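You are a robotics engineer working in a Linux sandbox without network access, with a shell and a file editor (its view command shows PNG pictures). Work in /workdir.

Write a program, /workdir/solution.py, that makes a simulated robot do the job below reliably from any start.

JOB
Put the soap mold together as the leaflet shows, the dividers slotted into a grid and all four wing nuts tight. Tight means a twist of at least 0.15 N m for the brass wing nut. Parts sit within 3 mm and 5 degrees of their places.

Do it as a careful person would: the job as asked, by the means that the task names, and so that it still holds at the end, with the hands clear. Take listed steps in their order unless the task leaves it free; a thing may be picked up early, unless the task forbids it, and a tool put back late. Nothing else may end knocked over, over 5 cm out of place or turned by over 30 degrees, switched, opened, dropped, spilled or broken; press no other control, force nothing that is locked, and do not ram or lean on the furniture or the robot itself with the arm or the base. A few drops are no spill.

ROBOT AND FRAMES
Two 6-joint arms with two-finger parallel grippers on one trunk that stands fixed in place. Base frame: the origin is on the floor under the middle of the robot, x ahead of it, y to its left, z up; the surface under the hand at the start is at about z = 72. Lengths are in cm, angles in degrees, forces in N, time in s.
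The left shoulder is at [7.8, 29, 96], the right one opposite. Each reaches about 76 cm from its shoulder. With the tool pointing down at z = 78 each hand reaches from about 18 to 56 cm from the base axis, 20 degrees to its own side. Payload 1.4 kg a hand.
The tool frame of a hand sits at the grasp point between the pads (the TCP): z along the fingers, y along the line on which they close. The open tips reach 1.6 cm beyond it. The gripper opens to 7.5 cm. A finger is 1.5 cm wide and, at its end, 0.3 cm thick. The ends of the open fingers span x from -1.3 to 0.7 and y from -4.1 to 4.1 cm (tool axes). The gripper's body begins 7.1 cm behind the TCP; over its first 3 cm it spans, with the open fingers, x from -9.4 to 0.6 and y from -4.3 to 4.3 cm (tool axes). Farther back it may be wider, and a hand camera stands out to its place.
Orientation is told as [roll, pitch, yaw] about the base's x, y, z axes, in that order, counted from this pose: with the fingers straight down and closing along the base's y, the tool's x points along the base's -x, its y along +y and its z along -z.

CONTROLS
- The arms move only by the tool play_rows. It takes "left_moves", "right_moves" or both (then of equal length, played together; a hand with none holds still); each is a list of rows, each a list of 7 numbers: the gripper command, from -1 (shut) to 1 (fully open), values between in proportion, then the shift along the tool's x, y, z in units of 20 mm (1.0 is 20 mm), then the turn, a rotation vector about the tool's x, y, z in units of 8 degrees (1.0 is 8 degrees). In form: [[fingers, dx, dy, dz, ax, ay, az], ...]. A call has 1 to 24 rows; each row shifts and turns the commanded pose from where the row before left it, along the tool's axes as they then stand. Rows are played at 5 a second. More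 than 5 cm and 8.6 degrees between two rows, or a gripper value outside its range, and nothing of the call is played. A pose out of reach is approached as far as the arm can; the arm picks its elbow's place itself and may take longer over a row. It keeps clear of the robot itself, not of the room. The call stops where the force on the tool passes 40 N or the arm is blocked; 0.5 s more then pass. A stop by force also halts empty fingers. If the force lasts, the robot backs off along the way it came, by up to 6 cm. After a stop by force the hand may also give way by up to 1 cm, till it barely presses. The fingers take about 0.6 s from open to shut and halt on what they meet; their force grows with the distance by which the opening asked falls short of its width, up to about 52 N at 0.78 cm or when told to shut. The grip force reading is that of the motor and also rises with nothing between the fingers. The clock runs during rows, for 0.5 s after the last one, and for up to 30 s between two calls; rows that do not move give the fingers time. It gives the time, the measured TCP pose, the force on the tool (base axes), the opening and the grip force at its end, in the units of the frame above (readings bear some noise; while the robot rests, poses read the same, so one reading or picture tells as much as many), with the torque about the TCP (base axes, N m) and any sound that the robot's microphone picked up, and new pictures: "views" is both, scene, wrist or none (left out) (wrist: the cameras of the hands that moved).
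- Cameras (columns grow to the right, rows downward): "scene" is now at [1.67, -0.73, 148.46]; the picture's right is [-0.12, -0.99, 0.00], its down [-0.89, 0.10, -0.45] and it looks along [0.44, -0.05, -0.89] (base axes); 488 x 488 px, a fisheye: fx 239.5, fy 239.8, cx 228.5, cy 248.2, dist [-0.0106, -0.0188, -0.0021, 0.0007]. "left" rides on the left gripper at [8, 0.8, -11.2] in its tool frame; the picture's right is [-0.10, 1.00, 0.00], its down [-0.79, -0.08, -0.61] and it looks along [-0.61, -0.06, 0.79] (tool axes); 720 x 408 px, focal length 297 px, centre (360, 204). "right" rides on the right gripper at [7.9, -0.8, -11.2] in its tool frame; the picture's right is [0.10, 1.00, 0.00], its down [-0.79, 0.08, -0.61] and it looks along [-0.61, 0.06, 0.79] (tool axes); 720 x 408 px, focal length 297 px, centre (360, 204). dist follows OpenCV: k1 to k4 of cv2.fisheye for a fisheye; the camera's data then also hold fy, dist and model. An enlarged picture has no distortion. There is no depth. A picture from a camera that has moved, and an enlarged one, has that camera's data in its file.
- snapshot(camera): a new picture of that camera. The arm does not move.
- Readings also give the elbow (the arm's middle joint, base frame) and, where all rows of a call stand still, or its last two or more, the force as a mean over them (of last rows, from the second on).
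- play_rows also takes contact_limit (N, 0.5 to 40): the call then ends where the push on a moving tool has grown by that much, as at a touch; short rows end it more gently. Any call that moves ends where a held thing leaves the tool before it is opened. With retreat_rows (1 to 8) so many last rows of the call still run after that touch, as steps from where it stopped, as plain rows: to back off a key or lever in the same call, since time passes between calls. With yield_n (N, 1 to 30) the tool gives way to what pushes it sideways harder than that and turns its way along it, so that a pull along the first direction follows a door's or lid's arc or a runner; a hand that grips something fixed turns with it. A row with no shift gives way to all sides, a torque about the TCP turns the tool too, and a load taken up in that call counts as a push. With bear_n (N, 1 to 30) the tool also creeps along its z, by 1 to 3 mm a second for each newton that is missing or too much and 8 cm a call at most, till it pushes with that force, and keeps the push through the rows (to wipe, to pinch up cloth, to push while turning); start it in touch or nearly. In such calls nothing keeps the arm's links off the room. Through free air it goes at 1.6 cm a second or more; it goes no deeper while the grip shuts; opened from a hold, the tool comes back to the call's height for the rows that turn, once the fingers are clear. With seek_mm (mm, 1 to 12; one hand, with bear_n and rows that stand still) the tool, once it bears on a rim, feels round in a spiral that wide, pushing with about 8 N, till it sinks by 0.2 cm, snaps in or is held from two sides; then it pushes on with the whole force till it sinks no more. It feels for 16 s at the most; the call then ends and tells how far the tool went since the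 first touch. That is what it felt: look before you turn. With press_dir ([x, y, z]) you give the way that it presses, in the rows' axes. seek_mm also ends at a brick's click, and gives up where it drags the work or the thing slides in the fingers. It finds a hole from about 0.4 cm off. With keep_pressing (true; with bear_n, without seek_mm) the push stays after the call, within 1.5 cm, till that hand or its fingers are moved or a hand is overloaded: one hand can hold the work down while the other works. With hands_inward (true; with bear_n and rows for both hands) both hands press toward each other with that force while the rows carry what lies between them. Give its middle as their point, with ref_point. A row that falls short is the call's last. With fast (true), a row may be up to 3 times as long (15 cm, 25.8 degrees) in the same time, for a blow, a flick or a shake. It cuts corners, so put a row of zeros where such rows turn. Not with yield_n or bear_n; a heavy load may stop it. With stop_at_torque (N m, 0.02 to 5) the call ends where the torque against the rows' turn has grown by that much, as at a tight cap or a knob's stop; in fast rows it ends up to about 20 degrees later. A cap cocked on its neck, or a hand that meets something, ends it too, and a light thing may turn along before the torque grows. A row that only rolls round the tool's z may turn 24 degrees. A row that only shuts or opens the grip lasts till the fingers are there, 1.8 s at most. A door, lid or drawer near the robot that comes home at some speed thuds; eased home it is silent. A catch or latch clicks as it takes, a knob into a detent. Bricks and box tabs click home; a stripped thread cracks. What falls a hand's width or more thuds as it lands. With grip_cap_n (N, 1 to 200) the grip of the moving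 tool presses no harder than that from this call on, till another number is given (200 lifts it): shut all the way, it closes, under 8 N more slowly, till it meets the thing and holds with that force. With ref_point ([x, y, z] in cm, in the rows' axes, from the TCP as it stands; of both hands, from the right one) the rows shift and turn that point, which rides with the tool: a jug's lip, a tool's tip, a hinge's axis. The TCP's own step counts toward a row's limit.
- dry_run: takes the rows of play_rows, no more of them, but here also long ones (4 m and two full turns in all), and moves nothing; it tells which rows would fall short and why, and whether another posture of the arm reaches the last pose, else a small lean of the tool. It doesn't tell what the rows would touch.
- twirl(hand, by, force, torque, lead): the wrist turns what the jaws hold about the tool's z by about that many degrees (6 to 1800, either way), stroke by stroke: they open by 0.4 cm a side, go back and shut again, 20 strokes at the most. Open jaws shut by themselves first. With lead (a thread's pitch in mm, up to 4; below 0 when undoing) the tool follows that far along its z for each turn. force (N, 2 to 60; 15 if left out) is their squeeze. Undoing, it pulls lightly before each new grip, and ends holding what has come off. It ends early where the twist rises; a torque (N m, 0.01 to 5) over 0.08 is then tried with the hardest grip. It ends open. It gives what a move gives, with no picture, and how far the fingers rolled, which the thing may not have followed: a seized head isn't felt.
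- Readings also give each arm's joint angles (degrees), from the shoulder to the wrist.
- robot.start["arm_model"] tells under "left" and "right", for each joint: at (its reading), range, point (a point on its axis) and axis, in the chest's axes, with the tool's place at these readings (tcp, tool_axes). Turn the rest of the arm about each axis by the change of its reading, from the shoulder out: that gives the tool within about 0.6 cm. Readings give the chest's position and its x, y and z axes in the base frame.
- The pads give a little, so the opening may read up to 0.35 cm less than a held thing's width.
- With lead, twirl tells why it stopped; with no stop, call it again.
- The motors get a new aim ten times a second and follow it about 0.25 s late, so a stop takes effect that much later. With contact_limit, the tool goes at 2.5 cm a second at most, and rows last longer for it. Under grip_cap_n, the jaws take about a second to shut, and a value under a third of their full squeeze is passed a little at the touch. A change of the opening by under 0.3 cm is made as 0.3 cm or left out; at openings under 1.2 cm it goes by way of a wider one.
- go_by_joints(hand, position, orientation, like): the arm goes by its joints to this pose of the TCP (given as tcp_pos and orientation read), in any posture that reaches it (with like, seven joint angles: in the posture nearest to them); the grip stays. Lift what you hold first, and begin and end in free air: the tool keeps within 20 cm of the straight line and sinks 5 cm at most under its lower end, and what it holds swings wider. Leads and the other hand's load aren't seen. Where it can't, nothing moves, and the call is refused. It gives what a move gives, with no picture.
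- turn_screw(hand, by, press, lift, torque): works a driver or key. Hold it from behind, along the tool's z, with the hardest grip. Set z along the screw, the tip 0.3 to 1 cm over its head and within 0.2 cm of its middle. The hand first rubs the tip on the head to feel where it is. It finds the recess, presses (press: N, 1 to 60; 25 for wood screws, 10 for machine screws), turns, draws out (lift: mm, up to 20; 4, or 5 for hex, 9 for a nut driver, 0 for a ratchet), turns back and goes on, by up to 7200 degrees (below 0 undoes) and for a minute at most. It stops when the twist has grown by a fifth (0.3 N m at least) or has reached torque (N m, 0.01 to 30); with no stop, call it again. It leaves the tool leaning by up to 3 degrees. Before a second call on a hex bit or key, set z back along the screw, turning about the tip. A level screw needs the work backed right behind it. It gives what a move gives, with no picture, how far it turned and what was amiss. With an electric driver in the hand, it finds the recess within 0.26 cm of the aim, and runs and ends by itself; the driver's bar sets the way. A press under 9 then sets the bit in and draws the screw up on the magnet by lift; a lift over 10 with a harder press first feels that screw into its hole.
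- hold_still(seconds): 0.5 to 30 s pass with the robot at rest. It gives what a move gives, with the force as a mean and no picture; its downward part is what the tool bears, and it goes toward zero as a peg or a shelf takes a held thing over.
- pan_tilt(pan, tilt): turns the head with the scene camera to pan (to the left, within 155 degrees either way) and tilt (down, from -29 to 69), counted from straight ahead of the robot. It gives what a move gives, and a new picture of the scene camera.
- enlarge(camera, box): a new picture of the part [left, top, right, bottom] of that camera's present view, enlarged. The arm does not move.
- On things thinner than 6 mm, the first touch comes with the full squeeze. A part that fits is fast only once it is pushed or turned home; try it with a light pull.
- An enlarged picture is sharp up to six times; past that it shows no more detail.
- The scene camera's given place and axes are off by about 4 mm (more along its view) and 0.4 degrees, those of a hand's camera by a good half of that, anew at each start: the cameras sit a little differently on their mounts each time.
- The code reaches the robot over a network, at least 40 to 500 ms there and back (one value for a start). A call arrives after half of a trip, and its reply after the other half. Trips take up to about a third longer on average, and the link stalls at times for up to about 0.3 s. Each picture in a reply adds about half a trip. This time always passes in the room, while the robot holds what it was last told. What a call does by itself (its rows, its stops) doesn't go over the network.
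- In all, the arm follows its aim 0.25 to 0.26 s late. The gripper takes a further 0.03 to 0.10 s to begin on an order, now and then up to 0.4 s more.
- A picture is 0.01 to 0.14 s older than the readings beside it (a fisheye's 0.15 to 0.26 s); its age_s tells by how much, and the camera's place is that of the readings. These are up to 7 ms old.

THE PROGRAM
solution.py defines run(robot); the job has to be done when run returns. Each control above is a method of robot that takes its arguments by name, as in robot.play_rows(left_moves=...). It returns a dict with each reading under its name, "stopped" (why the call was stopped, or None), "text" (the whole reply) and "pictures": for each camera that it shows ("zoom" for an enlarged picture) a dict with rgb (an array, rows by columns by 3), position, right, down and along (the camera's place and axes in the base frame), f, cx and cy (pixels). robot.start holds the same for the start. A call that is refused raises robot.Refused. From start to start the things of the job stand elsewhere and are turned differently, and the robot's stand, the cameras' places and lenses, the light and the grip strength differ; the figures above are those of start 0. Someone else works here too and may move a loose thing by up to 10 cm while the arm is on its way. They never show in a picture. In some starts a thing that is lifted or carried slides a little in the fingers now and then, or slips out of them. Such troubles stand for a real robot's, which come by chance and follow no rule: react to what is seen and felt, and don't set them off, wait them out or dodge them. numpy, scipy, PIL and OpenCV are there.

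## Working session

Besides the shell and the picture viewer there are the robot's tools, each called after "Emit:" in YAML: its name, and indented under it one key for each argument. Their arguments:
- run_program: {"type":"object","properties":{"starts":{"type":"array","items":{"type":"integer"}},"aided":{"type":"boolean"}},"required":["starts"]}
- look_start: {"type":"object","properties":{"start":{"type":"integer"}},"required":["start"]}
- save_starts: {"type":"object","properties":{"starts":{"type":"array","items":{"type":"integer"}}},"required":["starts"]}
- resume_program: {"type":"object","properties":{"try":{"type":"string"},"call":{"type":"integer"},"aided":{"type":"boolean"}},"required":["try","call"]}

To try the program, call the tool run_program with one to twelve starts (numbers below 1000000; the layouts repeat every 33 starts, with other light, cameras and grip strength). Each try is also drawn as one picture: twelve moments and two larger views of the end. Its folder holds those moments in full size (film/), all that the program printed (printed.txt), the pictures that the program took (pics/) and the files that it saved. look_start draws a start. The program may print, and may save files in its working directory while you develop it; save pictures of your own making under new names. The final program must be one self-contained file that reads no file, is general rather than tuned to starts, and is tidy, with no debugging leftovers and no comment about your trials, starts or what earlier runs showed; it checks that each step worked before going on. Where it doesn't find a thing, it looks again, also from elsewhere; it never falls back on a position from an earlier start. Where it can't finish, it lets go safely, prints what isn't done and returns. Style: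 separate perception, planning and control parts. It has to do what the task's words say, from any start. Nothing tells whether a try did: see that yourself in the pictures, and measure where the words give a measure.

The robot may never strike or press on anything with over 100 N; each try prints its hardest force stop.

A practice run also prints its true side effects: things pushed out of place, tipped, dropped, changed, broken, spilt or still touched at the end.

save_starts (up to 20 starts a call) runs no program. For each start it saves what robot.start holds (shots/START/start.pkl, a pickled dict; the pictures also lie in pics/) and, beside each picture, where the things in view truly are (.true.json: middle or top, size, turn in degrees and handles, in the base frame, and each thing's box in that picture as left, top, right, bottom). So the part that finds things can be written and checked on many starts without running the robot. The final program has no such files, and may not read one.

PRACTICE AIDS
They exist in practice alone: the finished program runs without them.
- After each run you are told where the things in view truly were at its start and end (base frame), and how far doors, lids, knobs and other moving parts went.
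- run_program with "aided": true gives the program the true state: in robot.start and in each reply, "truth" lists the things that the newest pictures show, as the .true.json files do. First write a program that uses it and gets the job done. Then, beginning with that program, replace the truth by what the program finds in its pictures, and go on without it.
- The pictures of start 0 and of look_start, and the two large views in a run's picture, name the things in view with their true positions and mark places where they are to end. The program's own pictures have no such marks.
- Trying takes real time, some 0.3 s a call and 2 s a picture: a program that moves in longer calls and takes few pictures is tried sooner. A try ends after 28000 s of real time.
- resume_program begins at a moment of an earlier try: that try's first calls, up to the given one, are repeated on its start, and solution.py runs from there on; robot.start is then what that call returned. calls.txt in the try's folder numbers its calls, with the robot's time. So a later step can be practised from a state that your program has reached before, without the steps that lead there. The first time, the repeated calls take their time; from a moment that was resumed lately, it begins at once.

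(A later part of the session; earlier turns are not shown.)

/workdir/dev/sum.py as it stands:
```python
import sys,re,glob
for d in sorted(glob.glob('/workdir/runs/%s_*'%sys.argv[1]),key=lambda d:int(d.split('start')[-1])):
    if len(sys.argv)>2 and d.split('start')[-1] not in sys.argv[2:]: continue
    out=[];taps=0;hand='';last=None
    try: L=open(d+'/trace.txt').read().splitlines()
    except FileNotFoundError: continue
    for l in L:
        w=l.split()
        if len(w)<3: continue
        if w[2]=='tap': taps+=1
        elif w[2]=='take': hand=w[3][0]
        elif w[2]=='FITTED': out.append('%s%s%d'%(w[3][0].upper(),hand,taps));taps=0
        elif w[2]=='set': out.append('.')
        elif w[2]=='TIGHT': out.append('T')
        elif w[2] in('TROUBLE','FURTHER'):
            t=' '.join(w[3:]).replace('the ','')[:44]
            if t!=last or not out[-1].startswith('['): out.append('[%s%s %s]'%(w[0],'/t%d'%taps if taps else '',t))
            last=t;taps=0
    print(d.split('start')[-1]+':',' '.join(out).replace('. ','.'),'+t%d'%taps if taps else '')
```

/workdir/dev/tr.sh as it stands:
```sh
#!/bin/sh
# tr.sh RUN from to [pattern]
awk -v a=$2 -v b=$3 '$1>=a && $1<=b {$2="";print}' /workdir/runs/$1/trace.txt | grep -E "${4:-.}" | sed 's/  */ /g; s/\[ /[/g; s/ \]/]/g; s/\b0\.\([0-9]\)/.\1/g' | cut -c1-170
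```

Emit:
run_program:
  starts: [33,34,35,36,38,39,40,41,42,43,44,45]
  aided: true

```text
start 33: the program ran to its end; ended at 2097 s after 957 calls; force stops 0; side effects: none; picture: runs/040_start33/film.png
truly, at the start (base frame, cm): long mold wall middle [49.6, 15.8, 74.5], turned 1.0 degrees; short mold wall middle [59.3, -30.0, 74.5], turned -83.0 degrees; dark clamp bar middle [38.5, -48.8, 72.6], turned -29.0 degrees; long mold wall middle [59.3, 23.2, 74.5], turned -4.0 degrees; short mold wall middle [68.0, -28.6, 74.5], turned -96.0 degrees; dark clamp bar middle [56.3, 46.7, 72.6], turned 139.0 degrees; long white divider middle [49.4, 33.7, 75.0], turned 2.0 degrees; long white divider middle [49.5, 29.5, 75.0], turned 2.0 degrees; short green divider middle [45.6, -20.9, 75.0], turned 5.0 degrees; short green divider middle [46.0, -25.1, 75.0], turned 5.0 degrees; short green divider middle [46.4, -29.3, 75.0], turned 5.0 degrees; short green divider middle [46.8, -33.5, 75.0], turned 5.0 degrees; brass wing nut middle [40.3, -7.5, 72.7], turned 163.0 degrees; brass wing nut middle [35.6, -20.3, 72.7], turned -95.0 degrees; brass wing nut middle [36.9, 5.0, 72.7], turned 28.0 degrees; brass wing nut middle [39.4, -38.6, 72.7], turned 1.0 degrees
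truly, at the end (base frame, cm): long mold wall middle [28.6, -0.8, 76.9], turned 89.0 degrees; short mold wall middle [36.6, -12.3, 76.9], turned 179.0 degrees; dark clamp bar middle [36.8, -12.2, 80.0], turned -1.0 degrees; long mold wall middle [45.3, -1.2, 76.9], turned -91.0 degrees; short mold wall middle [37.1, 10.3, 76.9], turned -1.0 degrees; dark clamp bar middle [37.2, 10.3, 80.0], turned 179.0 degrees; long white divider middle [39.3, -1.2, 76.6], turned -91.0 degrees; long white divider middle [34.4, -1.0, 76.6], turned -91.0 degrees; short green divider middle [36.9, 5.4, 76.6], turned -1.0 degrees; short green divider middle [36.9, 1.1, 76.6], turned -1.0 degrees; short green divider middle [36.8, -3.3, 76.6], turned -1.0 degrees; short green divider middle [36.7, -7.6, 76.6], turned -1.0 degrees; brass wing nut middle [45.3, -12.4, 81.5], turned 81.0 degrees; brass wing nut middle [28.6, 10.6, 81.5], turned -134.0 degrees; turner motor middle [43.0, 74.5, 75.8], turned -90.0 degrees; brown setting egg middle [42.7, 83.0, 75.8], turned -90.0 degrees
The mold is together and all four wing nuts are tight.
wall 2828 s, cpu 181 s, 958 calls

start 34: the program ran to its end; ended at 365 s after 164 calls; force stops 0; side effects: none; picture: runs/040_start34/film.png
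truly, at the start (base frame, cm): long mold wall middle [53.5, 7.7, 74.5], turned -5.0 degrees; short mold wall middle [76.3, -38.8, 74.5], turned -8.0 degrees; dark clamp bar middle [36.0, -35.4, 72.6], turned 92.0 degrees; long mold wall middle [60.6, 14.7, 74.5], turned -1.0 degrees; short mold wall middle [44.5, -53.0, 74.5], turned 7.0 degrees; dark clamp bar middle [46.7, 36.2, 72.6], turned -172.0 degrees; long white divider middle [55.6, 28.8, 75.0], turned 1.0 degrees; long white divider middle [55.7, 24.6, 75.0], turned 1.0 degrees; short green divider middle [49.4, -32.6, 75.0], turned 8.0 degrees; short green divider middle [50.0, -36.8, 75.0], turned 8.0 degrees; short green divider middle [50.5, -40.9, 75.0], turned 8.0 degrees; short green divider middle [51.1, -45.1, 75.0], turned 8.0 degrees; brass wing nut middle [32.4, -17.0, 72.7], turned -30.0 degrees; brass wing nut middle [39.6, -6.0, 72.7], turned 84.0 degrees; brass wing nut middle [31.1, -27.2, 72.7], turned 130.0 degrees; brass wing nut middle [35.4, 6.6, 72.7], turned -177.0 degrees
truly, at the end (base frame, cm): long mold wall middle [26.3, -3.1, 76.9], turned 87.0 degrees; short mold wall middle [76.3, -38.8, 74.5], turned -8.0 degrees; dark clamp bar middle [36.0, -35.4, 72.6], turned 92.0 degrees; long mold wall middle [42.9, -3.8, 76.9], turned -93.0 degrees; short mold wall middle [44.9, -55.8, 72.7], turned 7.0 degrees; dark clamp bar middle [46.7, 36.2, 72.6], turned -172.0 degrees; long white divider middle [55.6, 28.8, 75.0], turned 1.0 degrees; long white divider middle [55.7, 24.6, 75.0], turned 1.0 degrees; short green divider middle [49.4, -32.6, 75.0], turned 8.0 degrees; short green divider middle [50.0, -36.8, 75.0], turned 8.0 degrees; short green divider middle [50.5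, -40.9, 75.0], turned 8.0 degrees; short green divider middle [51.1, -45.1, 75.0], turned 8.0 degrees; brass wing nut middle [38.7, 43.3, 73.0], turned 19.0 degrees; brass wing nut middle [27.4, -32.2, 73.0], turned -132.0 degrees; brass wing nut middle [31.1, -27.2, 72.7], turned 130.0 degrees; turner motor middle [43.0, 64.5, 75.8], turned -90.0 degrees
EXC ValueError('need at least one array to concatenate') [('recover', 2825), ('search', 2785), ('outlooks', 2772), ('_logged_look', 2993), ('overlay', 2983), ('__init__', 507)]
wall 473 s, cpu 62 s, 165 calls

start 35: the program ran to its end; ended at 2009 s after 948 calls; force stops 0; side effects: none; picture: runs/040_start35/film.png
truly, at the start (base frame, cm): long mold wall middle [55.7, 19.3, 74.5], turned -2.0 degrees; short mold wall middle [73.7, -5.5, 74.5], turned 84.0 degrees; dark clamp bar middle [54.9, -47.6, 72.6], turned 151.0 degrees; long mold wall middle [58.0, 23.6, 74.5], turned 0.0 degrees; short mold wall middle [68.4, -31.7, 74.5], turned 120.0 degrees; dark clamp bar middle [60.2, 47.8, 72.6], turned -178.0 degrees; long white divider middle [55.5, 37.1, 75.0], turned -11.0 degrees; long white divider middle [54.6, 33.0, 75.0], turned -11.0 degrees; short green divider middle [52.3, -25.0, 75.0], turned 6.0 degrees; short green divider middle [52.7, -29.2, 75.0], turned 6.0 degrees; short green divider middle [53.1, -33.4, 75.0], turned 6.0 degrees; short green divider middle [53.5, -37.6, 75.0], turned 6.0 degrees; brass wing nut middle [45.6, -5.5, 72.7], turned 34.0 degrees; brass wing nut middle [42.6, 3.4, 72.7], turned 51.0 degrees; brass wing nut middle [41.4, -21.7, 72.7], turned 36.0 degrees; brass wing nut middle [35.9, -0.4, 72.7], turned 128.0 degrees
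truly, at the end (base frame, cm): long mold wall middle [28.1, -1.9, 76.9], turned 88.0 degrees; dark clamp bar middle [36.1, -13.5, 80.0], turned 178.0 degrees; long mold wall middle [44.8, -2.6, 76.9], turned -92.0 degrees; short mold wall middle [36.0, -13.6, 76.9], turned 178.0 degrees; dark clamp bar middle [36.9, 9.0, 80.0], turned 178.0 degrees; long white divider middle [34.0, -2.2, 76.6], turned -92.0 degrees; long white divider middle [39.0, -2.4, 76.6], turned -92.0 degrees; short green divider middle [36.6, -0.1, 76.6], turned -2.0 degrees; short green divider middle [36.4, -4.4, 76.6], turned -2.0 degrees; short green divider middle [36.2, -8.8, 76.6], turned -2.0 degrees; short green divider middle [36.8, 4.2, 76.6], turned -2.0 degrees; brass wing nut middle [27.5, -13.2, 81.5], turned 82.0 degrees; brass wing nut middle [45.5, 8.7, 81.5], turned -149.0 degrees; turner motor middle [48.0, 74.5, 75.8], turned -90.0 degrees
The mold is together and all four wing nuts are tight.
wall 2716 s, cpu 161 s, 949 calls

start 36: the program ran to its end; ended at 345 s after 177 calls; force stops 0; side effects: none; picture: runs/040_start36/film.png
truly, at the start (base frame, cm): long mold wall middle [57.0, 18.9, 74.5], turned -2.0 degrees; short mold wall middle [36.7, 1.9, 74.5], turned 102.0 degrees; dark clamp bar middle [56.9, -49.1, 72.6], turned -5.0 degrees; long mold wall middle [47.3, 24.4, 74.5], turned 3.0 degrees; short mold wall middle [61.6, -32.1, 74.5], turned 83.0 degrees; dark clamp bar middle [39.0, 43.7, 72.6], turned 129.0 degrees; long white divider middle [59.4, 37.1, 75.0], turned 7.0 degrees; long white divider middle [59.9, 33.0, 75.0], turned 7.0 degrees; short green divider middle [47.3, -22.6, 75.0], turned -9.0 degrees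; short green divider middle [46.7, -26.7, 75.0], turned -9.0 degrees; short green divider middle [46.0, -30.9, 75.0], turned -9.0 degrees; short green divider middle [45.3, -35.0, 75.0], turned -9.0 degrees; brass wing nut middle [34.1, -10.3, 72.7], turned -91.0 degrees; brass wing nut middle [29.1, -14.4, 72.7], turned -142.0 degrees; brass wing nut middle [31.2, 3.2, 72.7], turned -98.0 degrees; brass wing nut middle [53.4, -42.5, 72.7], turned -15.0 degrees
truly, at the end (base frame, cm): long mold wall middle [44.8, 1.3, 76.9], turned -94.0 degrees; short mold wall middle [27.2, 32.1, 72.7], turned 84.0 degrees; dark clamp bar middle [56.9, -49.1, 72.6], turned -5.0 degrees; long mold wall middle [28.1, 2.5, 76.9], turned 86.0 degrees; short mold wall middle [61.6, -32.1, 74.5], turned 83.0 degrees; dark clamp bar middle [39.0, 43.7, 72.6], turned 129.0 degrees; long white divider middle [59.4, 37.1, 75.0], turned 7.0 degrees; long white divider middle [59.9, 33.0, 75.0], turned 7.0 degrees; short green divider middle [47.3, -22.6, 75.0], turned -9.0 degrees; short green divider middle [46.7, -26.7, 75.0], turned -9.0 degrees; short green divider middle [46.0, -30.9, 75.0], turned -9.0 degrees; short green divider middle [45.3, -35.0, 75.0], turned -9.0 degrees; brass wing nut middle [30.1, -31.3, 73.0], turned -174.0 degrees; brass wing nut middle [30.1, -22.0, 73.0], turned -22.0 degrees; brass wing nut middle [32.9, -40.1, 73.0], turned 178.0 degrees; brass wing nut middle [53.4, -42.5, 72.7], turned -15.0 degrees
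EXC ValueError('need at least one array to concatenate') [('recover', 2825), ('search', 2785), ('outlooks', 2772), ('_logged_look', 2993), ('overlay', 2983), ('__init__', 507)]
wall 474 s, cpu 72 s, 178 calls

start 38: the program ran to its end; ended at 1929 s after 1053 calls; force stops 0; side effects: none; picture: runs/040_start38/film.png
truly, at the start (base frame, cm): long mold wall middle [54.8, 10.9, 74.5], turned 1.0 degrees; short mold wall middle [54.3, -34.6, 74.5], turned -90.0 degrees; dark clamp bar middle [46.7, -54.0, 72.6], turned -17.0 degrees; long mold wall middle [52.9, 16.3, 74.5], turned -1.0 degrees; short mold wall middle [70.5, -36.6, 74.5], turned -49.0 degrees; dark clamp bar middle [45.9, 37.8, 72.6], turned 8.0 degrees; long white divider middle [44.8, 27.7, 75.0], turned -14.0 degrees; long white divider middle [43.8, 23.6, 75.0], turned -14.0 degrees; short green divider middle [42.5, -27.2, 75.0], turned 6.0 degrees; short green divider middle [43.0, -31.4, 75.0], turned 6.0 degrees; short green divider middle [43.4, -35.5, 75.0], turned 6.0 degrees; short green divider middle [43.8, -39.7, 75.0], turned 6.0 degrees; brass wing nut middle [39.9, -4.4, 72.7], turned -94.0 degrees; brass wing nut middle [29.2, 0.7, 72.7], turned 54.0 degrees; brass wing nut middle [34.0, -20.4, 72.7], turned -30.0 degrees; narrow divider holder middle [44.3, 25.7, 73.0], turned -104.0 degrees
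truly, at the end (base frame, cm): long mold wall middle [44.7, -7.5, 76.9], turned -92.0 degrees; short mold wall middle [36.7, 4.1, 76.9], turned -2.0 degrees; dark clamp bar middle [36.0, -18.6, 80.0], turned -2.0 degrees; long mold wall middle [28.0, -7.0, 76.9], turned 88.0 degrees; short mold wall middle [35.9, -18.6, 76.9], turned 178.0 degrees; dark clamp bar middle [36.8, 4.0, 80.0], turned -2.0 degrees; long white divider middle [38.8, -7.4, 76.6], turned -92.0 degrees; long white divider middle [33.8, -7.3, 76.6], turned -92.0 degrees; short green divider middle [36.5, -0.9, 76.6], turned -2.0 degrees; short green divider middle [36.4, -5.2, 76.6], turned -2.0 degrees; short green divider middle [36.2, -9.5, 76.6], turned -2.0 degrees; short green divider middle [36.1, -13.9, 76.6], turned -2.0 degrees; brass wing nut middle [27.4, -18.2, 81.5], turned -98.0 degrees; brass wing nut middle [45.3, 3.8, 81.5], turned 47.0 degrees; turner motor middle [43.0, 69.5, 75.8], turned -90.0 degrees; brown setting egg middle [42.7, 78.0, 75.8], turned -90.0 degrees
The mold is together and all four wing nuts are tight.
wall 2652 s, cpu 158 s, 1054 calls

start 39: the program ran to its end; ended at 2028 s after 898 calls; force stops 0; side effects: none; picture: runs/040_start39/film.png
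truly, at the start (base frame, cm): long mold wall middle [34.0, -0.6, 74.5], turned 65.0 degrees; short mold wall middle [64.5, -33.9, 74.5], turned -109.0 degrees; dark clamp bar middle [57.2, -58.6, 72.6], turned -167.0 degrees; long mold wall middle [48.2, 17.8, 74.5], turned -3.0 degrees; short mold wall middle [76.7, -42.1, 74.5], turned -109.0 degrees; dark clamp bar middle [55.8, 43.9, 72.6], turned -40.0 degrees; long white divider middle [51.1, 28.4, 75.0], turned 5.0 degrees; long white divider middle [51.5, 24.2, 75.0], turned 5.0 degrees; short green divider middle [44.4, -29.7, 75.0], turned 1.0 degrees; short green divider middle [44.5, -33.9, 75.0], turned 1.0 degrees; short green divider middle [44.6, -38.1, 75.0], turned 1.0 degrees; short green divider middle [44.7, -42.3, 75.0], turned 1.0 degrees; brass wing nut middle [46.3, 4.5, 72.7], turned 107.0 degrees; brass wing nut middle [46.3, -17.0, 72.7], turned -59.0 degrees; brass wing nut middle [46.7, 12.5, 72.7], turned -1.0 degrees; brass wing nut middle [40.3, -20.9, 72.7], turned -122.0 degrees
truly, at the end (base frame, cm): long mold wall middle [30.5, 0.2, 76.9], turned 90.0 degrees; short mold wall middle [38.8, -11.2, 76.9], turned 180.0 degrees; dark clamp bar middle [38.7, -11.1, 80.0], turned 180.0 degrees; long mold wall middle [47.2, 0.1, 76.9], turned -90.0 degrees; dark clamp bar middle [38.9, 11.4, 80.0], turned 0.0 degrees; long white divider middle [41.3, 0.1, 76.6], turned -90.0 degrees; long white divider middle [36.3, 0.2, 76.6], turned -90.0 degrees; short green divider middle [38.8, 2.4, 76.6], turned 0.0 degrees; short green divider middle [38.8, 6.6, 76.6], turned 0.0 degrees; short green divider middle [38.8, -2.1, 76.6], turned 0.0 degrees; short green divider middle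 [38.8, -6.4, 76.6], turned 0.0 degrees; brass wing nut middle [47.6, 11.4, 81.5], turned -134.0 degrees; brass wing nut middle [47.4, -11.2, 81.5], turned -74.0 degrees; brass wing nut middle [30.4, 11.6, 81.5], turned 24.0 degrees; turner motor middle [48.0, 69.5, 75.8], turned -90.0 degrees; wide divider holder middle [44.5, -36.1, 73.0], turned -89.0 degrees
The mold is together and all four wing nuts are tight.
wall 2731 s, cpu 164 s, 899 calls

start 40: the program ran to its end; ended at 1750 s after 929 calls; force stops 0; side effects: none; picture: runs/040_start40/film.png
truly, at the start (base frame, cm): long mold wall middle [54.3, 12.9, 74.5], turned 6.0 degrees; short mold wall middle [61.0, -35.8, 74.5], turned -109.0 degrees; dark clamp bar middle [47.4, -53.3, 72.6], turned 32.0 degrees; long mold wall middle [55.2, 18.6, 74.5], turned 3.0 degrees; short mold wall middle [70.3, -32.6, 74.5], turned -93.0 degrees; dark clamp bar middle [64.8, 43.5, 72.6], turned -142.0 degrees; long white divider middle [54.5, 29.9, 75.0], turned 2.0 degrees; long white divider middle [54.7, 25.7, 75.0], turned 2.0 degrees; short green divider middle [44.5, -28.3, 75.0], turned 3.0 degrees; short green divider middle [44.7, -32.5, 75.0], turned 3.0 degrees; short green divider middle [44.9, -36.7, 75.0], turned 3.0 degrees; short green divider middle [45.1, -40.9, 75.0], turned 3.0 degrees; brass wing nut middle [32.4, 5.6, 72.7], turned 128.0 degrees; brass wing nut middle [36.9, -1.7, 72.7], turned -93.0 degrees; brass wing nut middle [39.3, 4.5, 72.7], turned 54.0 degrees; brass wing nut middle [44.0, 5.9, 72.7], turned 102.0 degrees
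truly, at the end (base frame, cm): long mold wall middle [27.6, -5.6, 76.9], turned 90.0 degrees; short mold wall middle [35.8, -17.0, 76.9], turned 180.0 degrees; dark clamp bar middle [36.0, -17.0, 80.0], turned 0.0 degrees; long mold wall middle [44.4, -5.7, 76.9], turned -90.0 degrees; dark clamp bar middle [36.0, 5.6, 80.0], turned 180.0 degrees; long white divider middle [38.4, -5.8, 76.6], turned -90.0 degrees; long white divider middle [33.4, -5.7, 76.6], turned -90.0 degrees; short green divider middle [35.9, 0.8, 76.6], turned 0.0 degrees; short green divider middle [35.9, -3.6, 76.6], turned 0.0 degrees; short green divider middle [35.9, -7.9, 76.6], turned 0.0 degrees; short green divider middle [35.9, -12.2, 76.6], turned 0.0 degrees; brass wing nut middle [44.5, -17.0, 81.5], turned -98.0 degrees; brass wing nut middle [27.5, 5.7, 81.5], turned -156.0 degrees; brass wing nut middle [44.7, 5.6, 81.5], turned -151.0 degrees; turner motor middle [48.0, 69.5, 75.8], turned -90.0 degrees; wide divider holder middle [44.7, -34.0, 73.0], turned -87.0 degrees
The mold is together and all four wing nuts are tight.
wall 2493 s, cpu 160 s, 930 calls

start 41: the program ran to its end; ended at 2067 s after 1012 calls; force stops 0; side effects: none; picture: runs/040_start41/film.png
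truly, at the start (base frame, cm): long mold wall middle [53.0, 9.8, 74.5], turned -2.0 degrees; short mold wall middle [57.9, -37.4, 74.5], turned -89.0 degrees; dark clamp bar middle [68.2, -54.2, 72.6], turned -18.0 degrees; long mold wall middle [57.8, 14.3, 74.5], turned -180.0 degrees; short mold wall middle [67.7, -40.7, 74.5], turned 43.0 degrees; dark clamp bar middle [56.9, 34.7, 72.6], turned 32.0 degrees; long white divider middle [43.9, 24.4, 75.0], turned -3.0 degrees; long white divider middle [43.6, 20.2, 75.0], turned -3.0 degrees; short green divider middle [47.9, -32.3, 75.0], turned -2.0 degrees; short green divider middle [47.8, -36.5, 75.0], turned -2.0 degrees; short green divider middle [47.6, -40.7, 75.0], turned -2.0 degrees; short green divider middle [47.5, -44.9, 75.0], turned -2.0 degrees; brass wing nut middle [33.8, -16.0, 72.7], turned 92.0 degrees; brass wing nut middle [35.1, -5.9, 72.7], turned -14.0 degrees; brass wing nut middle [69.0, -24.6, 72.7], turned 136.0 degrees; brass wing nut middle [40.5, -19.3, 72.7], turned -131.0 degrees
truly, at the end (base frame, cm): long mold wall middle [43.7, -8.6, 76.9], turned -93.0 degrees; short mold wall middle [34.8, -19.4, 76.9], turned 177.0 degrees; dark clamp bar middle [34.7, -19.4, 80.0], turned -3.0 degrees; long mold wall middle [27.1, -7.7, 76.9], turned 87.0 degrees; dark clamp bar middle [36.0, 3.1, 80.0], turned -3.0 degrees; long white divider middle [37.9, -8.3, 76.6], turned -93.0 degrees; long white divider middle [32.9, -8.1, 76.6], turned -93.0 degrees; short green divider middle [35.7, -1.7, 76.6], turned -3.0 degrees; short green divider middle [35.5, -6.0, 76.6], turned -3.0 degrees; short green divider middle [35.2, -10.4, 76.6], turned -3.0 degrees; short green divider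 middle [35.0, -14.7, 76.6], turned -3.0 degrees; brass wing nut middle [26.2, -18.9, 81.5], turned -105.0 degrees; brass wing nut middle [44.6, 2.7, 81.5], turned 32.0 degrees; turner motor middle [43.0, 64.5, 75.8], turned -90.0 degrees; brown setting egg middle [42.7, 73.0, 75.8], turned -90.0 degrees; white setting egg middle [42.7, 80.5, 75.8], turned -90.0 degrees
The mold is together and all four wing nuts are tight.
wall 2876 s, cpu 192 s, 1013 calls

start 42: the program ran to its end; ended at 773 s after 379 calls; force stops 0; side effects: none; picture: runs/040_start42/film.png
truly, at the start (base frame, cm): long mold wall middle [56.5, 22.2, 74.5], turned -5.0 degrees; short mold wall middle [59.1, -27.2, 74.5], turned 73.0 degrees; dark clamp bar middle [46.5, -38.5, 72.6], turned 179.0 degrees; long mold wall middle [60.5, 28.0, 74.5], turned -1.0 degrees; short mold wall middle [67.5, -24.3, 74.5], turned 82.0 degrees; dark clamp bar middle [67.6, 52.1, 72.6], turned -53.0 degrees; long white divider middle [52.3, 39.3, 75.0], turned 0.0 degrees; long white divider middle [52.3, 35.1, 75.0], turned 0.0 degrees; short green divider middle [45.6, -19.7, 75.0], turned 1.0 degrees; short green divider middle [45.7, -23.9, 75.0], turned 1.0 degrees; short green divider middle [45.7, -28.1, 75.0], turned 1.0 degrees; short green divider middle [45.8, -32.3, 75.0], turned 1.0 degrees; brass wing nut middle [38.6, -2.8, 72.7], turned -36.0 degrees; brass wing nut middle [26.1, -7.3, 72.7], turned 179.0 degrees; brass wing nut middle [30.3, 6.5, 72.7], turned 132.0 degrees; brass wing nut middle [39.1, 9.9, 72.7], turned -68.0 degrees
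truly, at the end (base frame, cm): long mold wall middle [25.9, -0.2, 76.9], turned 92.0 degrees; short mold wall middle [34.6, -11.2, 76.9], turned -178.0 degrees; dark clamp bar middle [34.8, -11.1, 80.0], turned -178.0 degrees; long mold wall middle [42.6, 0.5, 76.9], turned -88.0 degrees; short mold wall middle [33.9, 11.5, 76.9], turned 2.0 degrees; dark clamp bar middle [85.0, 62.0, 72.6], turned 22.0 degrees; long white divider middle [36.7, 0.1, 76.6], turned -88.0 degrees; long white divider middle [31.8, -0.1, 76.6], turned -88.0 degrees; short green divider middle [34.0, 6.5, 76.6], turned 2.0 degrees; short green divider middle [34.2, 2.2, 76.6], turned 2.0 degrees; short green divider middle [34.3, -2.1, 76.6], turned 2.0 degrees; short green divider middle [34.5, -6.5, 76.6], turned 2.0 degrees; brass wing nut middle [30.0, -40.1, 73.0], turned 169.0 degrees; brass wing nut middle [29.8, 44.2, 73.0], turned -161.0 degrees; turner motor middle [43.0, 79.5, 75.8], turned -90.0 degrees
EXC ValueError('need at least one array to concatenate') [('recover', 2825), ('search', 2785), ('outlooks', 2772), ('_logged_look', 2993), ('overlay', 2983), ('__init__', 507)]
wall 899 s, cpu 129 s, 380 calls

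start 43: the program ran to its end; ended at 1809 s after 939 calls; force stops 0; side effects: none; picture: runs/040_start43/film.png
truly, at the start (base frame, cm): long mold wall middle [33.0, -0.2, 74.5], turned -93.0 degrees; short mold wall middle [60.2, -47.9, 74.5], turned 6.0 degrees; dark clamp bar middle [46.0, -54.2, 72.6], turned -12.0 degrees; long mold wall middle [46.9, 18.4, 74.5], turned -5.0 degrees; short mold wall middle [73.9, -37.8, 74.5], turned 136.0 degrees; dark clamp bar middle [42.3, 39.3, 72.6], turned 179.0 degrees; long white divider middle [47.7, 30.9, 75.0], turned 2.0 degrees; long white divider middle [47.9, 26.7, 75.0], turned 2.0 degrees; short green divider middle [47.6, -27.7, 75.0], turned -9.0 degrees; short green divider middle [46.9, -31.9, 75.0], turned -9.0 degrees; short green divider middle [46.2, -36.0, 75.0], turned -9.0 degrees; short green divider middle [45.6, -40.2, 75.0], turned -9.0 degrees; brass wing nut middle [69.4, -13.5, 72.7], turned -15.0 degrees; brass wing nut middle [38.1, -9.7, 72.7], turned 102.0 degrees; brass wing nut middle [42.3, 12.5, 72.7], turned -179.0 degrees; brass wing nut middle [69.2, -26.2, 72.7], turned -112.0 degrees
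truly, at the end (base frame, cm): long mold wall middle [26.2, -1.2, 76.9], turned 89.0 degrees; short mold wall middle [34.7, 9.9, 76.9], turned -1.0 degrees; dark clamp bar middle [34.3, -12.7, 80.0], turned -1.0 degrees; long mold wall middle [42.9, -1.5, 76.9], turned -91.0 degrees; short mold wall middle [34.3, -12.7, 76.9], turned 179.0 degrees; dark clamp bar middle [34.7, 9.9, 80.0], turned 179.0 degrees; long white divider middle [37.0, -1.5, 76.6], turned -91.0 degrees; long white divider middle [32.1, -1.4, 76.6], turned -91.0 degrees; short green divider middle [34.6, 5.0, 76.6], turned -1.0 degrees; short green divider middle [34.5, -3.6, 76.6], turned -1.0 degrees; short green divider middle [34.6, 0.7, 76.6], turned -1.0 degrees; short green divider middle [34.4, -7.9, 76.6], turned -1.0 degrees; brass wing nut middle [25.7, -12.5, 81.5], turned 100.0 degrees; brass wing nut middle [43.4, 9.7, 81.5], turned 46.0 degrees; turner motor middle [43.0, 69.5, 75.8], turned -90.0 degrees; brown setting egg middle [42.7, 78.0, 75.8], turned -90.0 degrees
The mold is together and all four wing nuts are tight.
wall 2447 s, cpu 163 s, 940 calls

start 44: the program ran to its end; ended at 1968 s after 951 calls; force stops 0; side effects: none; picture: runs/040_start44/film.png
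truly, at the start (base frame, cm): long mold wall middle [52.9, 22.5, 74.5], turned 174.0 degrees; short mold wall middle [65.6, -32.4, 74.5], turned -130.0 degrees; dark clamp bar middle [47.8, -43.3, 72.6], turned -11.0 degrees; long mold wall middle [55.5, 28.9, 74.5], turned -4.0 degrees; short mold wall middle [33.2, -28.0, 74.5], turned -111.0 degrees; dark clamp bar middle [39.0, 49.6, 72.6], turned 35.0 degrees; long white divider middle [52.0, 39.1, 75.0], turned 0.0 degrees; long white divider middle [52.0, 34.9, 75.0], turned 0.0 degrees; short green divider middle [46.5, -19.4, 75.0], turned 2.0 degrees; short green divider middle [46.7, -23.6, 75.0], turned 2.0 degrees; short green divider middle [46.8, -27.8, 75.0], turned 2.0 degrees; short green divider middle [46.9, -32.0, 75.0], turned 2.0 degrees; brass wing nut middle [32.7, -9.4, 72.7], turned 80.0 degrees; brass wing nut middle [29.8, 21.9, 72.7], turned 73.0 degrees; brass wing nut middle [24.6, -10.3, 72.7], turned -3.0 degrees; brass wing nut middle [29.1, 5.6, 72.7], turned -150.0 degrees
truly, at the end (base frame, cm): long mold wall middle [26.5, -1.5, 76.9], turned 91.0 degrees; short mold wall middle [34.6, 10.0, 76.9], turned 1.0 degrees; dark clamp bar middle [35.1, -12.7, 80.0], turned 1.0 degrees; long mold wall middle [43.2, -1.2, 76.9], turned -89.0 degrees; short mold wall middle [35.1, -12.7, 76.9], turned -179.0 degrees; dark clamp bar middle [34.7, 9.9, 80.0], turned 1.0 degrees; long white divider middle [37.3, -1.4, 76.6], turned -89.0 degrees; long white divider middle [32.4, -1.5, 76.6], turned -89.0 degrees; short green divider middle [34.7, 5.1, 76.6], turned 1.0 degrees; short green divider middle [34.8, 0.7, 76.6], turned 0.0 degrees; short green divider middle [34.9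, -3.7, 76.6], turned 1.0 degrees; short green divider middle [34.9, -7.9, 76.6], turned 1.0 degrees; brass wing nut middle [26.1, 9.8, 81.5], turned -166.0 degrees; brass wing nut middle [26.5, -12.8, 81.5], turned 86.0 degrees; brass wing nut middle [43.3, 10.1, 81.5], turned -132.0 degrees; brass wing nut middle [43.7, -12.5, 81.5], turned -108.0 degrees
The mold is together and all four wing nuts are tight.
wall 2766 s, cpu 156 s, 952 calls

start 45: the program ran to its end; ended at 1451 s after 657 calls; force stops 0; side effects: none; picture: runs/040_start45/film.png
truly, at the start (base frame, cm): long mold wall middle [52.7, 27.9, 74.5], turned -6.0 degrees; short mold wall middle [55.5, -23.6, 74.5], turned -96.0 degrees; dark clamp bar middle [30.9, -31.9, 72.6], turned 100.0 degrees; long mold wall middle [53.0, 33.6, 74.5], turned 0.0 degrees; short mold wall middle [69.9, -20.4, 74.5], turned 14.0 degrees; dark clamp bar middle [48.2, 51.4, 72.6], turned -180.0 degrees; long white divider middle [46.5, 45.1, 75.0], turned 2.0 degrees; long white divider middle [46.7, 40.9, 75.0], turned 2.0 degrees; short green divider middle [44.1, -13.7, 75.0], turned 5.0 degrees; short green divider middle [44.4, -17.8, 75.0], turned 5.0 degrees; short green divider middle [44.8, -22.0, 75.0], turned 5.0 degrees; short green divider middle [45.1, -26.2, 75.0], turned 5.0 degrees; brass wing nut middle [35.4, 27.9, 72.7], turned -26.0 degrees; brass wing nut middle [37.6, 0.2, 72.7], turned -15.0 degrees; brass wing nut middle [68.3, 8.6, 72.7], turned -94.0 degrees; brass wing nut middle [28.9, -18.5, 72.7], turned 130.0 degrees
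truly, at the end (base frame, cm): long mold wall middle [26.3, 6.5, 76.9], turned 90.0 degrees; dark clamp bar middle [34.7, -4.9, 80.0], turned -180.0 degrees; long mold wall middle [43.0, 6.6, 76.9], turned -90.0 degrees; short mold wall middle [34.6, 17.9, 76.9], turned 0.0 degrees; dark clamp bar middle [34.7, 17.7, 80.0], turned -180.0 degrees; long white divider middle [37.1, 6.6, 76.6], turned -90.0 degrees; long white divider middle [32.1, 6.6, 76.6], turned -90.0 degrees; short green divider middle [34.6, 13.1, 76.6], turned 1.0 degrees; short green divider middle [34.6, 8.7, 76.6], turned 1.0 degrees; short green divider middle [34.6, 4.4, 76.6], turned 1.0 degrees; brass wing nut middle [35.4, 27.9, 72.7], turned -26.0 degrees; brass wing nut middle [43.2, 17.8, 81.5], turned 49.0 degrees; brass wing nut middle [53.1, 31.7, 72.6], turned 74.0 degrees; narrow divider holder middle [46.6, 43.1, 73.0], turned -88.0 degrees
Not done, because no way to take the nut. Still to fit: 2 x nut; nuts not tight: 2.
wall 1874 s, cpu 220 s, 658 calls
```

```bash
cd /workdir; python3 dev/sum.py 040; cp -r dev/src /tmp/src_040; mkdir -p dev/bak; cp -r dev/src dev/bak/src_040
```

```text
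33: [17 nut is not where it was] ...Ll1 Ll1 .Sr3 .Sl9 Wl2 [259/t1 white divider sticks on way to its seat] Wl1 Gr2 Gr2 Gr2 Gr3 Br3 Bl11 Nr2 T Nl2 T ..Nl2 T .Nr1 T T [931 fingers did not close well on nut in mold] T T 
34: ....Ll3 Ll2 [157 short wall is not where it was] 
35: ...Ll1 .Ll2 .Sr6 .Sl1 Wl1 Wl1 Gr3 Gr4 Gr2 Gr2 Br1 Bl1 Nr2 T Nl3 T Nr10 T ...Nr1 T T T T 
36: ....Ll6 .Lr1 [170 short wall has slipped out of fingers] 
38: [26 nut has slipped out of fingers] ....[198/t47 long wall does not go into its seat] Ll37 .Lr1 Sr1 .Sr9 Wl1 Wl1 Gr2 Gr2 Gr2 Gr2 Bl10 Br1 Nr13 T Nl3 T Nr8 T Nl2 T T T T 
39: ....Lr2 Ll3 Sr1 .Sl1 Wl1 Wl1 Gr2 Gr2 Gr2 Gr2 Bl9 Br1 Nr1 T Nl1 T Nl1 T .Nr21 T T T T 
40: ....Ll1 .Ll1 Sr3 Sr1 Wl1 Wl1 Gr2 Gr2 Gr2 Gr2 Br38 Bl3 Nr1 T Nl2 [620 fingers did not close well on nut in mold] T Nl11 T .Nr7 T T T T 
41: ...Ll1 Ll1 Sr2 .Sl1 Wl1 Wl1 Gr2 Gr2 Gr2 Gr2 Bl1 .Br23 Nr34 T .Nl4 [659 fingers did not close well on nut in mold] T Nr1 T ...Nr1 T T T T 
42: [17 nut is not where it was] ....Ll2 .Ll2 Sr2 .Sl1 Wl1 Wl1 Gr2 Gr2 Gr3 Gr2 Br1 [372 bar did not come to sit well in fingers] 
43: ...Lr7 Ll1 Sr1 .Sr2 Wl1 Wl2 Gr2 Gr2 Gr2 Gr2 Br6 Bl1 Nr2 T [454 nut is not where it was] Nl13 T ..Nr3 T ..Nr2 T T T T 
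44: ...Ll1 Ll1 Sr16 .Sl8 Wl1 Wl1 Gr3 Gr2 Gr2 Gr2 Br3 Bl1 Nl4 T Nr1 T Nl1 T .[792/t47 nut does not go into its seat] Nr2 T T T T 
45: .Ll3 .Ll16 Sr2 .Sl3 Wl10 Wl9 Gr2 Gr2 Gr2 Gr2 Br1 Bl3 Nr1 T .[510 nut did not come to sit well in fingers] [520 a path leaves arm's reach] .Nl1 T [655 no way to take nut] 
```

```bash
cd /workdir; sh dev/tr.sh 040_start34 135 170; echo; sh dev/tr.sh 040_start36 150 180; echo; sh dev/tr.sh 040_start42 355 380; echo; sh dev/tr.sh 040_start45 485 660 'plan|take|TROUBLE|set|lies|true|inspect|shut|found|lost|FURTHER|held'
```

```text
135 seen [(.84, np.float64(.02)), (.72, np.float64(.04))] 0
135 FITTED long wall ([26.3, -3.1, 76.9], 87.0, 0)
135 plan long wall .48 [60.68 15.4 74.5]
138 inspect .82
138 grooves 1.05
138 take left long wall [.07 .1 0. 0. 0. -.12] skew [0. 0. 0.]
139 down [.05 -.28 -.25] [.22 .09 .46 .04]
140 shut 2.16 [-.22 -.2 -.15]
144 align .77 .74 [-.09 .34 .04 -.05 .33 -.15] [.11 .03 -.42] err [-.06 .01 0.] t1 -25.0
144 grooves .41
145 tap False [0. 0. 0. 0.] [0. 0. 0. 0.] [.15 -.01 .02 0.] -.06 err [-.01 .08 -.02] t0
147 tap True [-0. .01 .01 0.] [.09 -0. 0. -0.] [-.19 .15 -.41 .01] .76 err [-.04 .04 .06] t1
148 home 0 [-.15 .08 .3 -.16 .08 .02] [.0, 1.7, 2.1] err [-.07 .04 .08] t1
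152 seen [(.74, np.float64(-.01)), (.63, np.float64(-.02))] 0
152 FITTED long wall ([42.9, -3.8, 76.9], -93.0, 0)
152 plan short wall .27 [44.31 -52.14 74.5]
157 inspect .05
157 TROUBLE the short wall is not where it was
162 lost [('short wall', .06)] []

154 align .93 .61 [-.2 .13 -.28 -.11 .12 .01] [.16 .04 -.09] err [-.02 -0. -.08] t1 -15.0
154 grooves .0
156 tap True [0. .01 0. 0.] [0. 0. 0. 0.] [-.14 -.08 -.54 .02] .86 err [-.12 -.05 -.02] t2
157 home 0 [.02 .11 .01 0. .11 -.03] [.6, 1.4, 1.5] err [.04 .02 -.11] t1
161 seen [(.76, np.float64(.0)), (.65, np.float64(.01))] 0
161 FITTED long wall ([28.1, 2.5, 76.9], 86.0, 0)
161 plan short wall .0 [30.05 32.17 74.5]
166 inspect .69
166 grooves 4.5
166 take left short wall [.06 -.06 0. 0. 0. .11] skew [0. 0. 0.]
167 down [-.1 -.22 -.19] [.19 -.08 -.3 .12]
168 shut 1.33 [-.1 -.21 -.16]
170 TROUBLE the short wall has slipped out of the fingers
175 lost [('short wall', .01)] []

356 align .55 .54 [.06 .09 .55 .07 .01 .61] [-.03 -.02 -.1] err [.01 .06 .03] t0 6.0
359 tap True [0. 0. 0. 0.] [0. 0. 0. 0.] [-.15 -.09 -.33 -.02] 1.0 err [-.03 -0. .13] t1
360 home 0 [.1 .01 .15 .1 0. .06] [1.2, -.1, 4.7] err [-.05 .01 .11] t0
364 seen [(.52, np.float64(-.0)), (.4, np.float64(.0))] 0
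364 FITTED bar ([34.8, -11.1, 80.0], -178.0, 0)
364 plan bar 8.63 [68.31 51.6 72.6]
368 inspect .81
368 take left bar [.11 .09 0. 0. 0. -.4] skew [0. 0. 48.]
369 down [-.02 -.2 -.11] [.09 -.07 -0. .05]
370 shut .0 [-.12 -.1 -0.]
372 TROUBLE the bar did not come to sit well in the fingers
377 lost [('bar', .0), ('nut', .18)] []
377 found 0 nut [30.53 43.89 72.01] 1.0

486 held .49 [.32 -.14 .07 .11 -5.83 5.66] ([28.8, -18.3, 74.5], 135.0, 90)
491 set [-.01 .01 -.4 .02 -.35 .01]
496 inspect .46
496 lies [1.13 .11 1.12 4.55 121.51 -14.47]
496 true ([53.1, 31.7, 72.6], 74.0, 120)
496 plan nut 2.99 [69.48 8.85 73.13]
499 inspect .51
499 take left nut [-0. -.21 -.38 .88 30.89 -3.67] skew [0. 0. 0.]
499 plan nut 14.08 [69.48 8.64 72.74]
502 inspect .47
502 take left nut [-.04 .01 -0. -.44 -.08 -.68] skew [0. 0. 75.]
508 shut .0 [-1.02 .05 -.22]
510 TROUBLE the nut did not come to sit well in the fingers
516 lost [('nut', .1), ('nut', .35)] []
516 found 0 nut [69.23 8.07 72.71] -.1
516 found 0 nut [52.52 31.86 73.13] -.5
516 plan nut 14.09 [69.23 8.07 72.71]
520 inspect .46
520 take left nut [.11 -.01 .02 14.79 -10.93 9.19] skew [0. 0. -75.]
520 TROUBLE a path leaves the arm's reach
521 plan nut 17.38 [69.34 8.06 72.73]
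525 inspect .47
525 take left nut [-.05 .24 -0. 17.43 -5.99 -.23] skew [0. 0. 90.]
531 shut .75 [-.04 .03 .09]
536 set [.02 .08 -.08 -.35 .32 .23]
541 inspect .41
541 lies [1.87 -.89 0. 0. 0. -4.89]
541 true ([32.3, 43.0, 73.0], -46.0, 0)
541 plan nut .72 [31.89 43.18 72.01]
544 inspect .44
544 take left nut [.33 -.08 0. 0. 0. -2.09] skew [0. 0. 0.]
546 shut 1.36 [-.07 -.07 -.02]
655 plan nut inf [35.71 29.51 73.13]
655 TROUBLE no way to take the nut
656 plan nut inf [35.71 29.51 73.13]
656 TROUBLE no way to take the nut
656 plan nut inf [35.71 29.51 73.13]
656 TROUBLE no way to take the nut
656 plan nut inf [35.71 29.51 73.13]
656 TROUBLE no way to take the nut
656 plan nut inf [35.71 29.51 73.13]
656 TROUBLE no way to take the nut
656 plan nut inf [35.71 29.51 73.13]
656 TROUBLE no way to take the nut
656 plan nut inf [35.71 29.51 73.13]
656 TROUBLE no way to take the nut
656 plan nut inf [35.71 29.51 73.13]
656 TROUBLE no way to take the nut
656 plan nut inf [35.71 29.51 73.13]
656 TROUBLE no way to take the nut
656 plan nut inf [35.71 29.51 73.13]
656 TROUBLE no way to take the nut
656 plan nut inf [35.71 29.51 73.13]
656 TROUBLE no way to take the nut
656 plan nut inf [35.71 29.51 73.13]
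656 TROUBLE no way to take the nut
656 plan nut inf [35.71 29.51 73.13]
656 TROUBLE no way to take the nut
656 plan nut inf [35.71 29.51 73.13]
656 TROUBLE no way to take the nut
656 plan nut inf [35.71 29.51 73.13]
656 TROUBLE no way to take the nut
656 plan nut inf [35.71 29.51 73.13]
656 TROUBLE no way to take the nut
656 plan nut inf [35.71 29.51 73.13]
656 TROUBLE no way to take the nut
656 plan nut inf [35.71 29.51 73.13]
656 TROUBLE no way to take the nut
656 plan nut inf [35.71 29.51 73.13]
656 TROUBLE no way to take the nut
656 plan nut inf [35.71 29.51 73.13]
656 TROUBLE no way to take the nut
656 plan nut inf [35.71 29.51 73.13]
656 TROUBLE no way to take the nut
656 plan nut inf [35.71 29.51 73.13]
656 TROUBLE no way to take the nut
656 plan nut inf [35.71 29.51 73.13]
656 TROUBLE no way to take the nut
656 plan nut inf [35.71 29.51 73.13]
656 TROUBLE no way to take the nut
656 plan nut inf [35.71 29.51 73.13]
656 TROUBLE no way to take the nut
```

```bash
cd /workdir; cat dev/calls.py; python3 dev/calls.py 040_start34 140 160; python3 dev/calls.py 040_start42 362 375
```

```text
import pickle,sys,numpy as np
np.set_printoptions(precision=2,suppress=True,linewidth=220)
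L=pickle.load(open('/workdir/runs/%s/log.pkl'%sys.argv[1],'rb'))
a,b=int(sys.argv[2]),int(sys.argv[3])
for i in range(a,min(b+1,len(L))):
    n,kw,r,_=L[i]
    hs=[h for h in('left','right') if h+'_moves' in kw or kw.get('hand')==h]
    if not hs: print(i,n,kw if n!='start' else '');continue
    for h in hs:
        print(i,'%.0fs'%r['time'],n[:4],h[0],len(kw.get(h+'_moves',[])),{k:v for k,v in kw.items() if 'moves' not in k} or '','p',r[h+'_tcp_pos'],'o',r[h+'_orientation'],'j',r[h+'_joint angles'],'F',r[h+'_ft_force'],'T',r[h+'_ft_torque'],'w',r[h+'_grip_width'],r[h+'_gripper_force'],r['stopped'] or '')
    if len(sys.argv)>4: print('   ',[l for l in r['text'].split('\n') if not l.startswith(('left_','right_','time','chest','head','truth'))])
140 320s play l 1 {'grip_cap_n': 200} p [58.32, 14.41, 76.23] o [0.0, -19.8, -0.8] j [17.0, 66.8, 0.0, 50.9, 43.3, 95.4, 15.3] F [-3.7, 0.8, 1.8] T [-0.01, -0.12, 0.08] w 2.16 49.3 
141 321s play l 3  p [57.64, 14.53, 76.97] o [0.4, -18.3, -1.0] j [17.1, 66.0, 0.0, 50.4, 46.1, 95.3, 15.3] F [-0.3, -0.2, -4.2] T [0.0, -0.04, 0.03] w 2.16 50.3 
142 327s play l 22  p [42.92, -1.34, 86.87] o [0.8, -19.5, -93.0] j [39.1, 45.4, 0.0, 65.8, 56.3, 74.8, -52.1] F [-6.3, 4.0, -1.6] T [0.03, -0.06, 0.03] w 2.16 49.9 
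143 snapshot {'camera': 'left'}
144 enlarge {'camera': 'scene', 'box': [181, 208, 291, 318]}
145 330s play l 8  p [43.31, -1.61, 86.1] o [0.0, -19.9, -92.7] j [38.8, 47.5, 0.0, 64.0, 56.5, 74.0, -52.2] F [0.3, 0.6, 0.1] T [-0.11, 0.06, 0.04] w 2.16 50.4 
146 333s play l 8  p [42.92, -1.55, 85.61] o [-0.7, -19.5, -92.4] j [39.0, 47.7, 0.0, 64.7, 56.3, 74.0, -51.9] F [2.0, 0.0, 0.1] T [0.02, -0.01, -0.01] w 2.16 50.2 
147 334s play l 2  p [42.97, -1.56, 85.15] o [-1.0, -19.3, -92.4] j [39.0, 48.3, 0.0, 64.6, 56.2, 74.0, -52.0] F [-2.5, 1.9, -0.9] T [-0.05, -0.01, 0.03] w 2.16 49.8 
148 337s play l 13  p [43.0, -1.81, 78.94] o [-1.1, -19.3, -92.4] j [39.2, 52.9, 0.0, 70.7, 45.4, 74.0, -51.8] F [0.0, 1.7, 2.1] T [-0.2, 0.0, -0.06] w 2.16 50.0 
149 338s play l 1  p [43.4, -2.16, 78.84] o [0.0, -20.4, -92.7] j [39.1, 52.9, 0.0, 71.1, 43.5, 73.7, -51.8] F [1.6, -1.2, 0.5] T [0.07, 0.03, 0.01] w 3.36 0.1 
150 340s play l 3  p [43.93, -2.05, 83.32] o [1.3, -21.2, -93.1] j [38.7, 48.9, 0.0, 68.1, 49.2, 73.7, -52.1] F [-3.0, 1.2, -0.7] T [-0.01, -0.07, 0.04] w 3.36 0.1 
151 snapshot {'camera': 'left'}
152 enlarge {'camera': 'scene', 'box': [184, 234, 287, 337]}
153 350s play l 24  p [24.31, 55.07, 95.24] o [-2.1, -3.5, 35.0] j [-53.0, 15.3, 0.0, 93.0, 69.1, 86.9, -17.9] F [1.6, 2.1, 0.8] T [0.02, -0.02, 0.0] w 3.36 0.1 
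154 352s play l 4  p [14.14, 55.77, 96.98] o [-0.4, -0.1, 60.0] j [-70.9, 9.0, 0.0, 97.1, 73.8, 89.6, -10.9] F [0.7, 1.1, -0.5] T [0.05, -0.07, -0.05] w 3.36 0.1 
155 355s play r 14  p [43.76, -53.01, 79.72] o [1.2, -19.4, 6.9] j [-32.8, 40.9, 0.0, 91.0, 33.6, 76.8, -38.3] F [2.3, -1.8, 0.6] T [0.04, 0.09, -0.04] w 3.36 0.1 
156 snapshot {'camera': 'right'}
157 enlarge {'camera': 'scene', 'box': [316, 215, 402, 301]}
158 358s play r 3  p [43.27, -53.02, 83.1] o [1.6, -18.9, 6.6] j [-33.2, 37.4, 0.0, 88.5, 40.4, 76.8, -38.5] F [-0.4, 0.4, -2.3] T [0.0, -0.01, -0.05] w 3.36 0.1 
159 362s play r 13  p [14.25, -55.74, 97.01] o [-0.2, 0.0, -59.9] j [-70.4, 8.9, 0.0, 97.2, 73.8, 90.2, -10.5] F [1.5, -3.5, 0.2] T [-0.01, -0.03, 0.0] w 3.36 0.1 
160 enlarge {'camera': 'scene', 'box': [68, 175, 218, 325]}
362 741s play r 3  p [34.81, -11.27, 84.44] o [-3.2, -0.1, 4.1] j [31.1, 31.3, 0.0, 96.1, 54.0, 92.9, 27.0] F [0.7, -0.7, -2.6] T [0.04, -0.04, -0.01] w 3.1 0.1 
363 snapshot {'camera': 'right'}
364 enlarge {'camera': 'scene', 'box': [177, 233, 281, 337]}
365 749s play r 21  p [14.07, -55.77, 97.15] o [0.1, 0.6, -60.0] j [-70.8, 9.5, 0.0, 96.3, 74.8, 90.1, -10.8] F [0.9, -1.4, -1.5] T [-0.03, 0.03, -0.05] w 3.1 0.1 
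366 754s play l 20  p [60.76, 57.95, 76.68] o [0.6, -41.9, -4.7] j [-31.2, 68.2, 0.0, 53.7, 21.8, 67.4, -28.2] F [3.5, 2.8, -1.2] T [-0.01, 0.1, 0.04] w 6.7 0.1 
367 snapshot {'camera': 'left'}
368 enlarge {'camera': 'scene', 'box': [73, 172, 155, 254]}
369 758s play l 6  p [62.31, 57.44, 73.03] o [-0.2, -41.4, -4.7] j [-30.1, 77.1, 0.0, 43.9, 23.2, 67.7, -27.5] F [-6.2, -3.5, 2.5] T [-0.01, 0.01, -0.03] w 6.7 0.2 
370 759s play l 1 {'grip_cap_n': 200} p [62.44, 57.57, 73.03] o [0.0, -41.5, -4.9] j [-30.1, 77.8, 0.0, 42.5, 23.8, 67.7, -27.6] F [-1.6, -1.9, 1.0] T [-0.01, -0.01, -0.03] w 0.0 42.9 
371 761s play l 1  p [62.43, 57.57, 73.02] o [0.0, -41.5, -4.9] j [-30.1, 77.8, 0.0, 42.6, 23.7, 67.7, -27.6] F [-0.3, 0.2, 0.9] T [0.01, 0.03, 0.01] w 6.67 0.0 
372 762s play l 3  p [61.76, 57.93, 76.85] o [0.7, -42.2, -5.3] j [-30.7, 70.9, 0.0, 48.0, 24.5, 67.3, -28.2] F [-1.1, -1.2, -0.1] T [0.06, -0.02, 0.1] w 6.67 0.0 
373 764s play l 3  p [61.02, 58.06, 80.12] o [1.1, -42.5, -5.4] j [-31.2, 65.3, 0.0, 51.8, 26.0, 67.2, -28.4] F [7.6, 6.0, -2.2] T [0.06, -0.08, 0.04] w 6.67 0.1 
374 768s play l 19  p [14.31, 55.95, 97.56] o [0.1, -0.3, 59.9] j [-70.5, 9.2, 0.0, 95.6, 74.9, 90.1, -10.6] F [1.8, 2.8, 1.0] T [0.0, -0.02, -0.01] w 6.67 0.1 
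375 enlarge {'camera': 'scene', 'box': [68, 175, 218, 325]}
```

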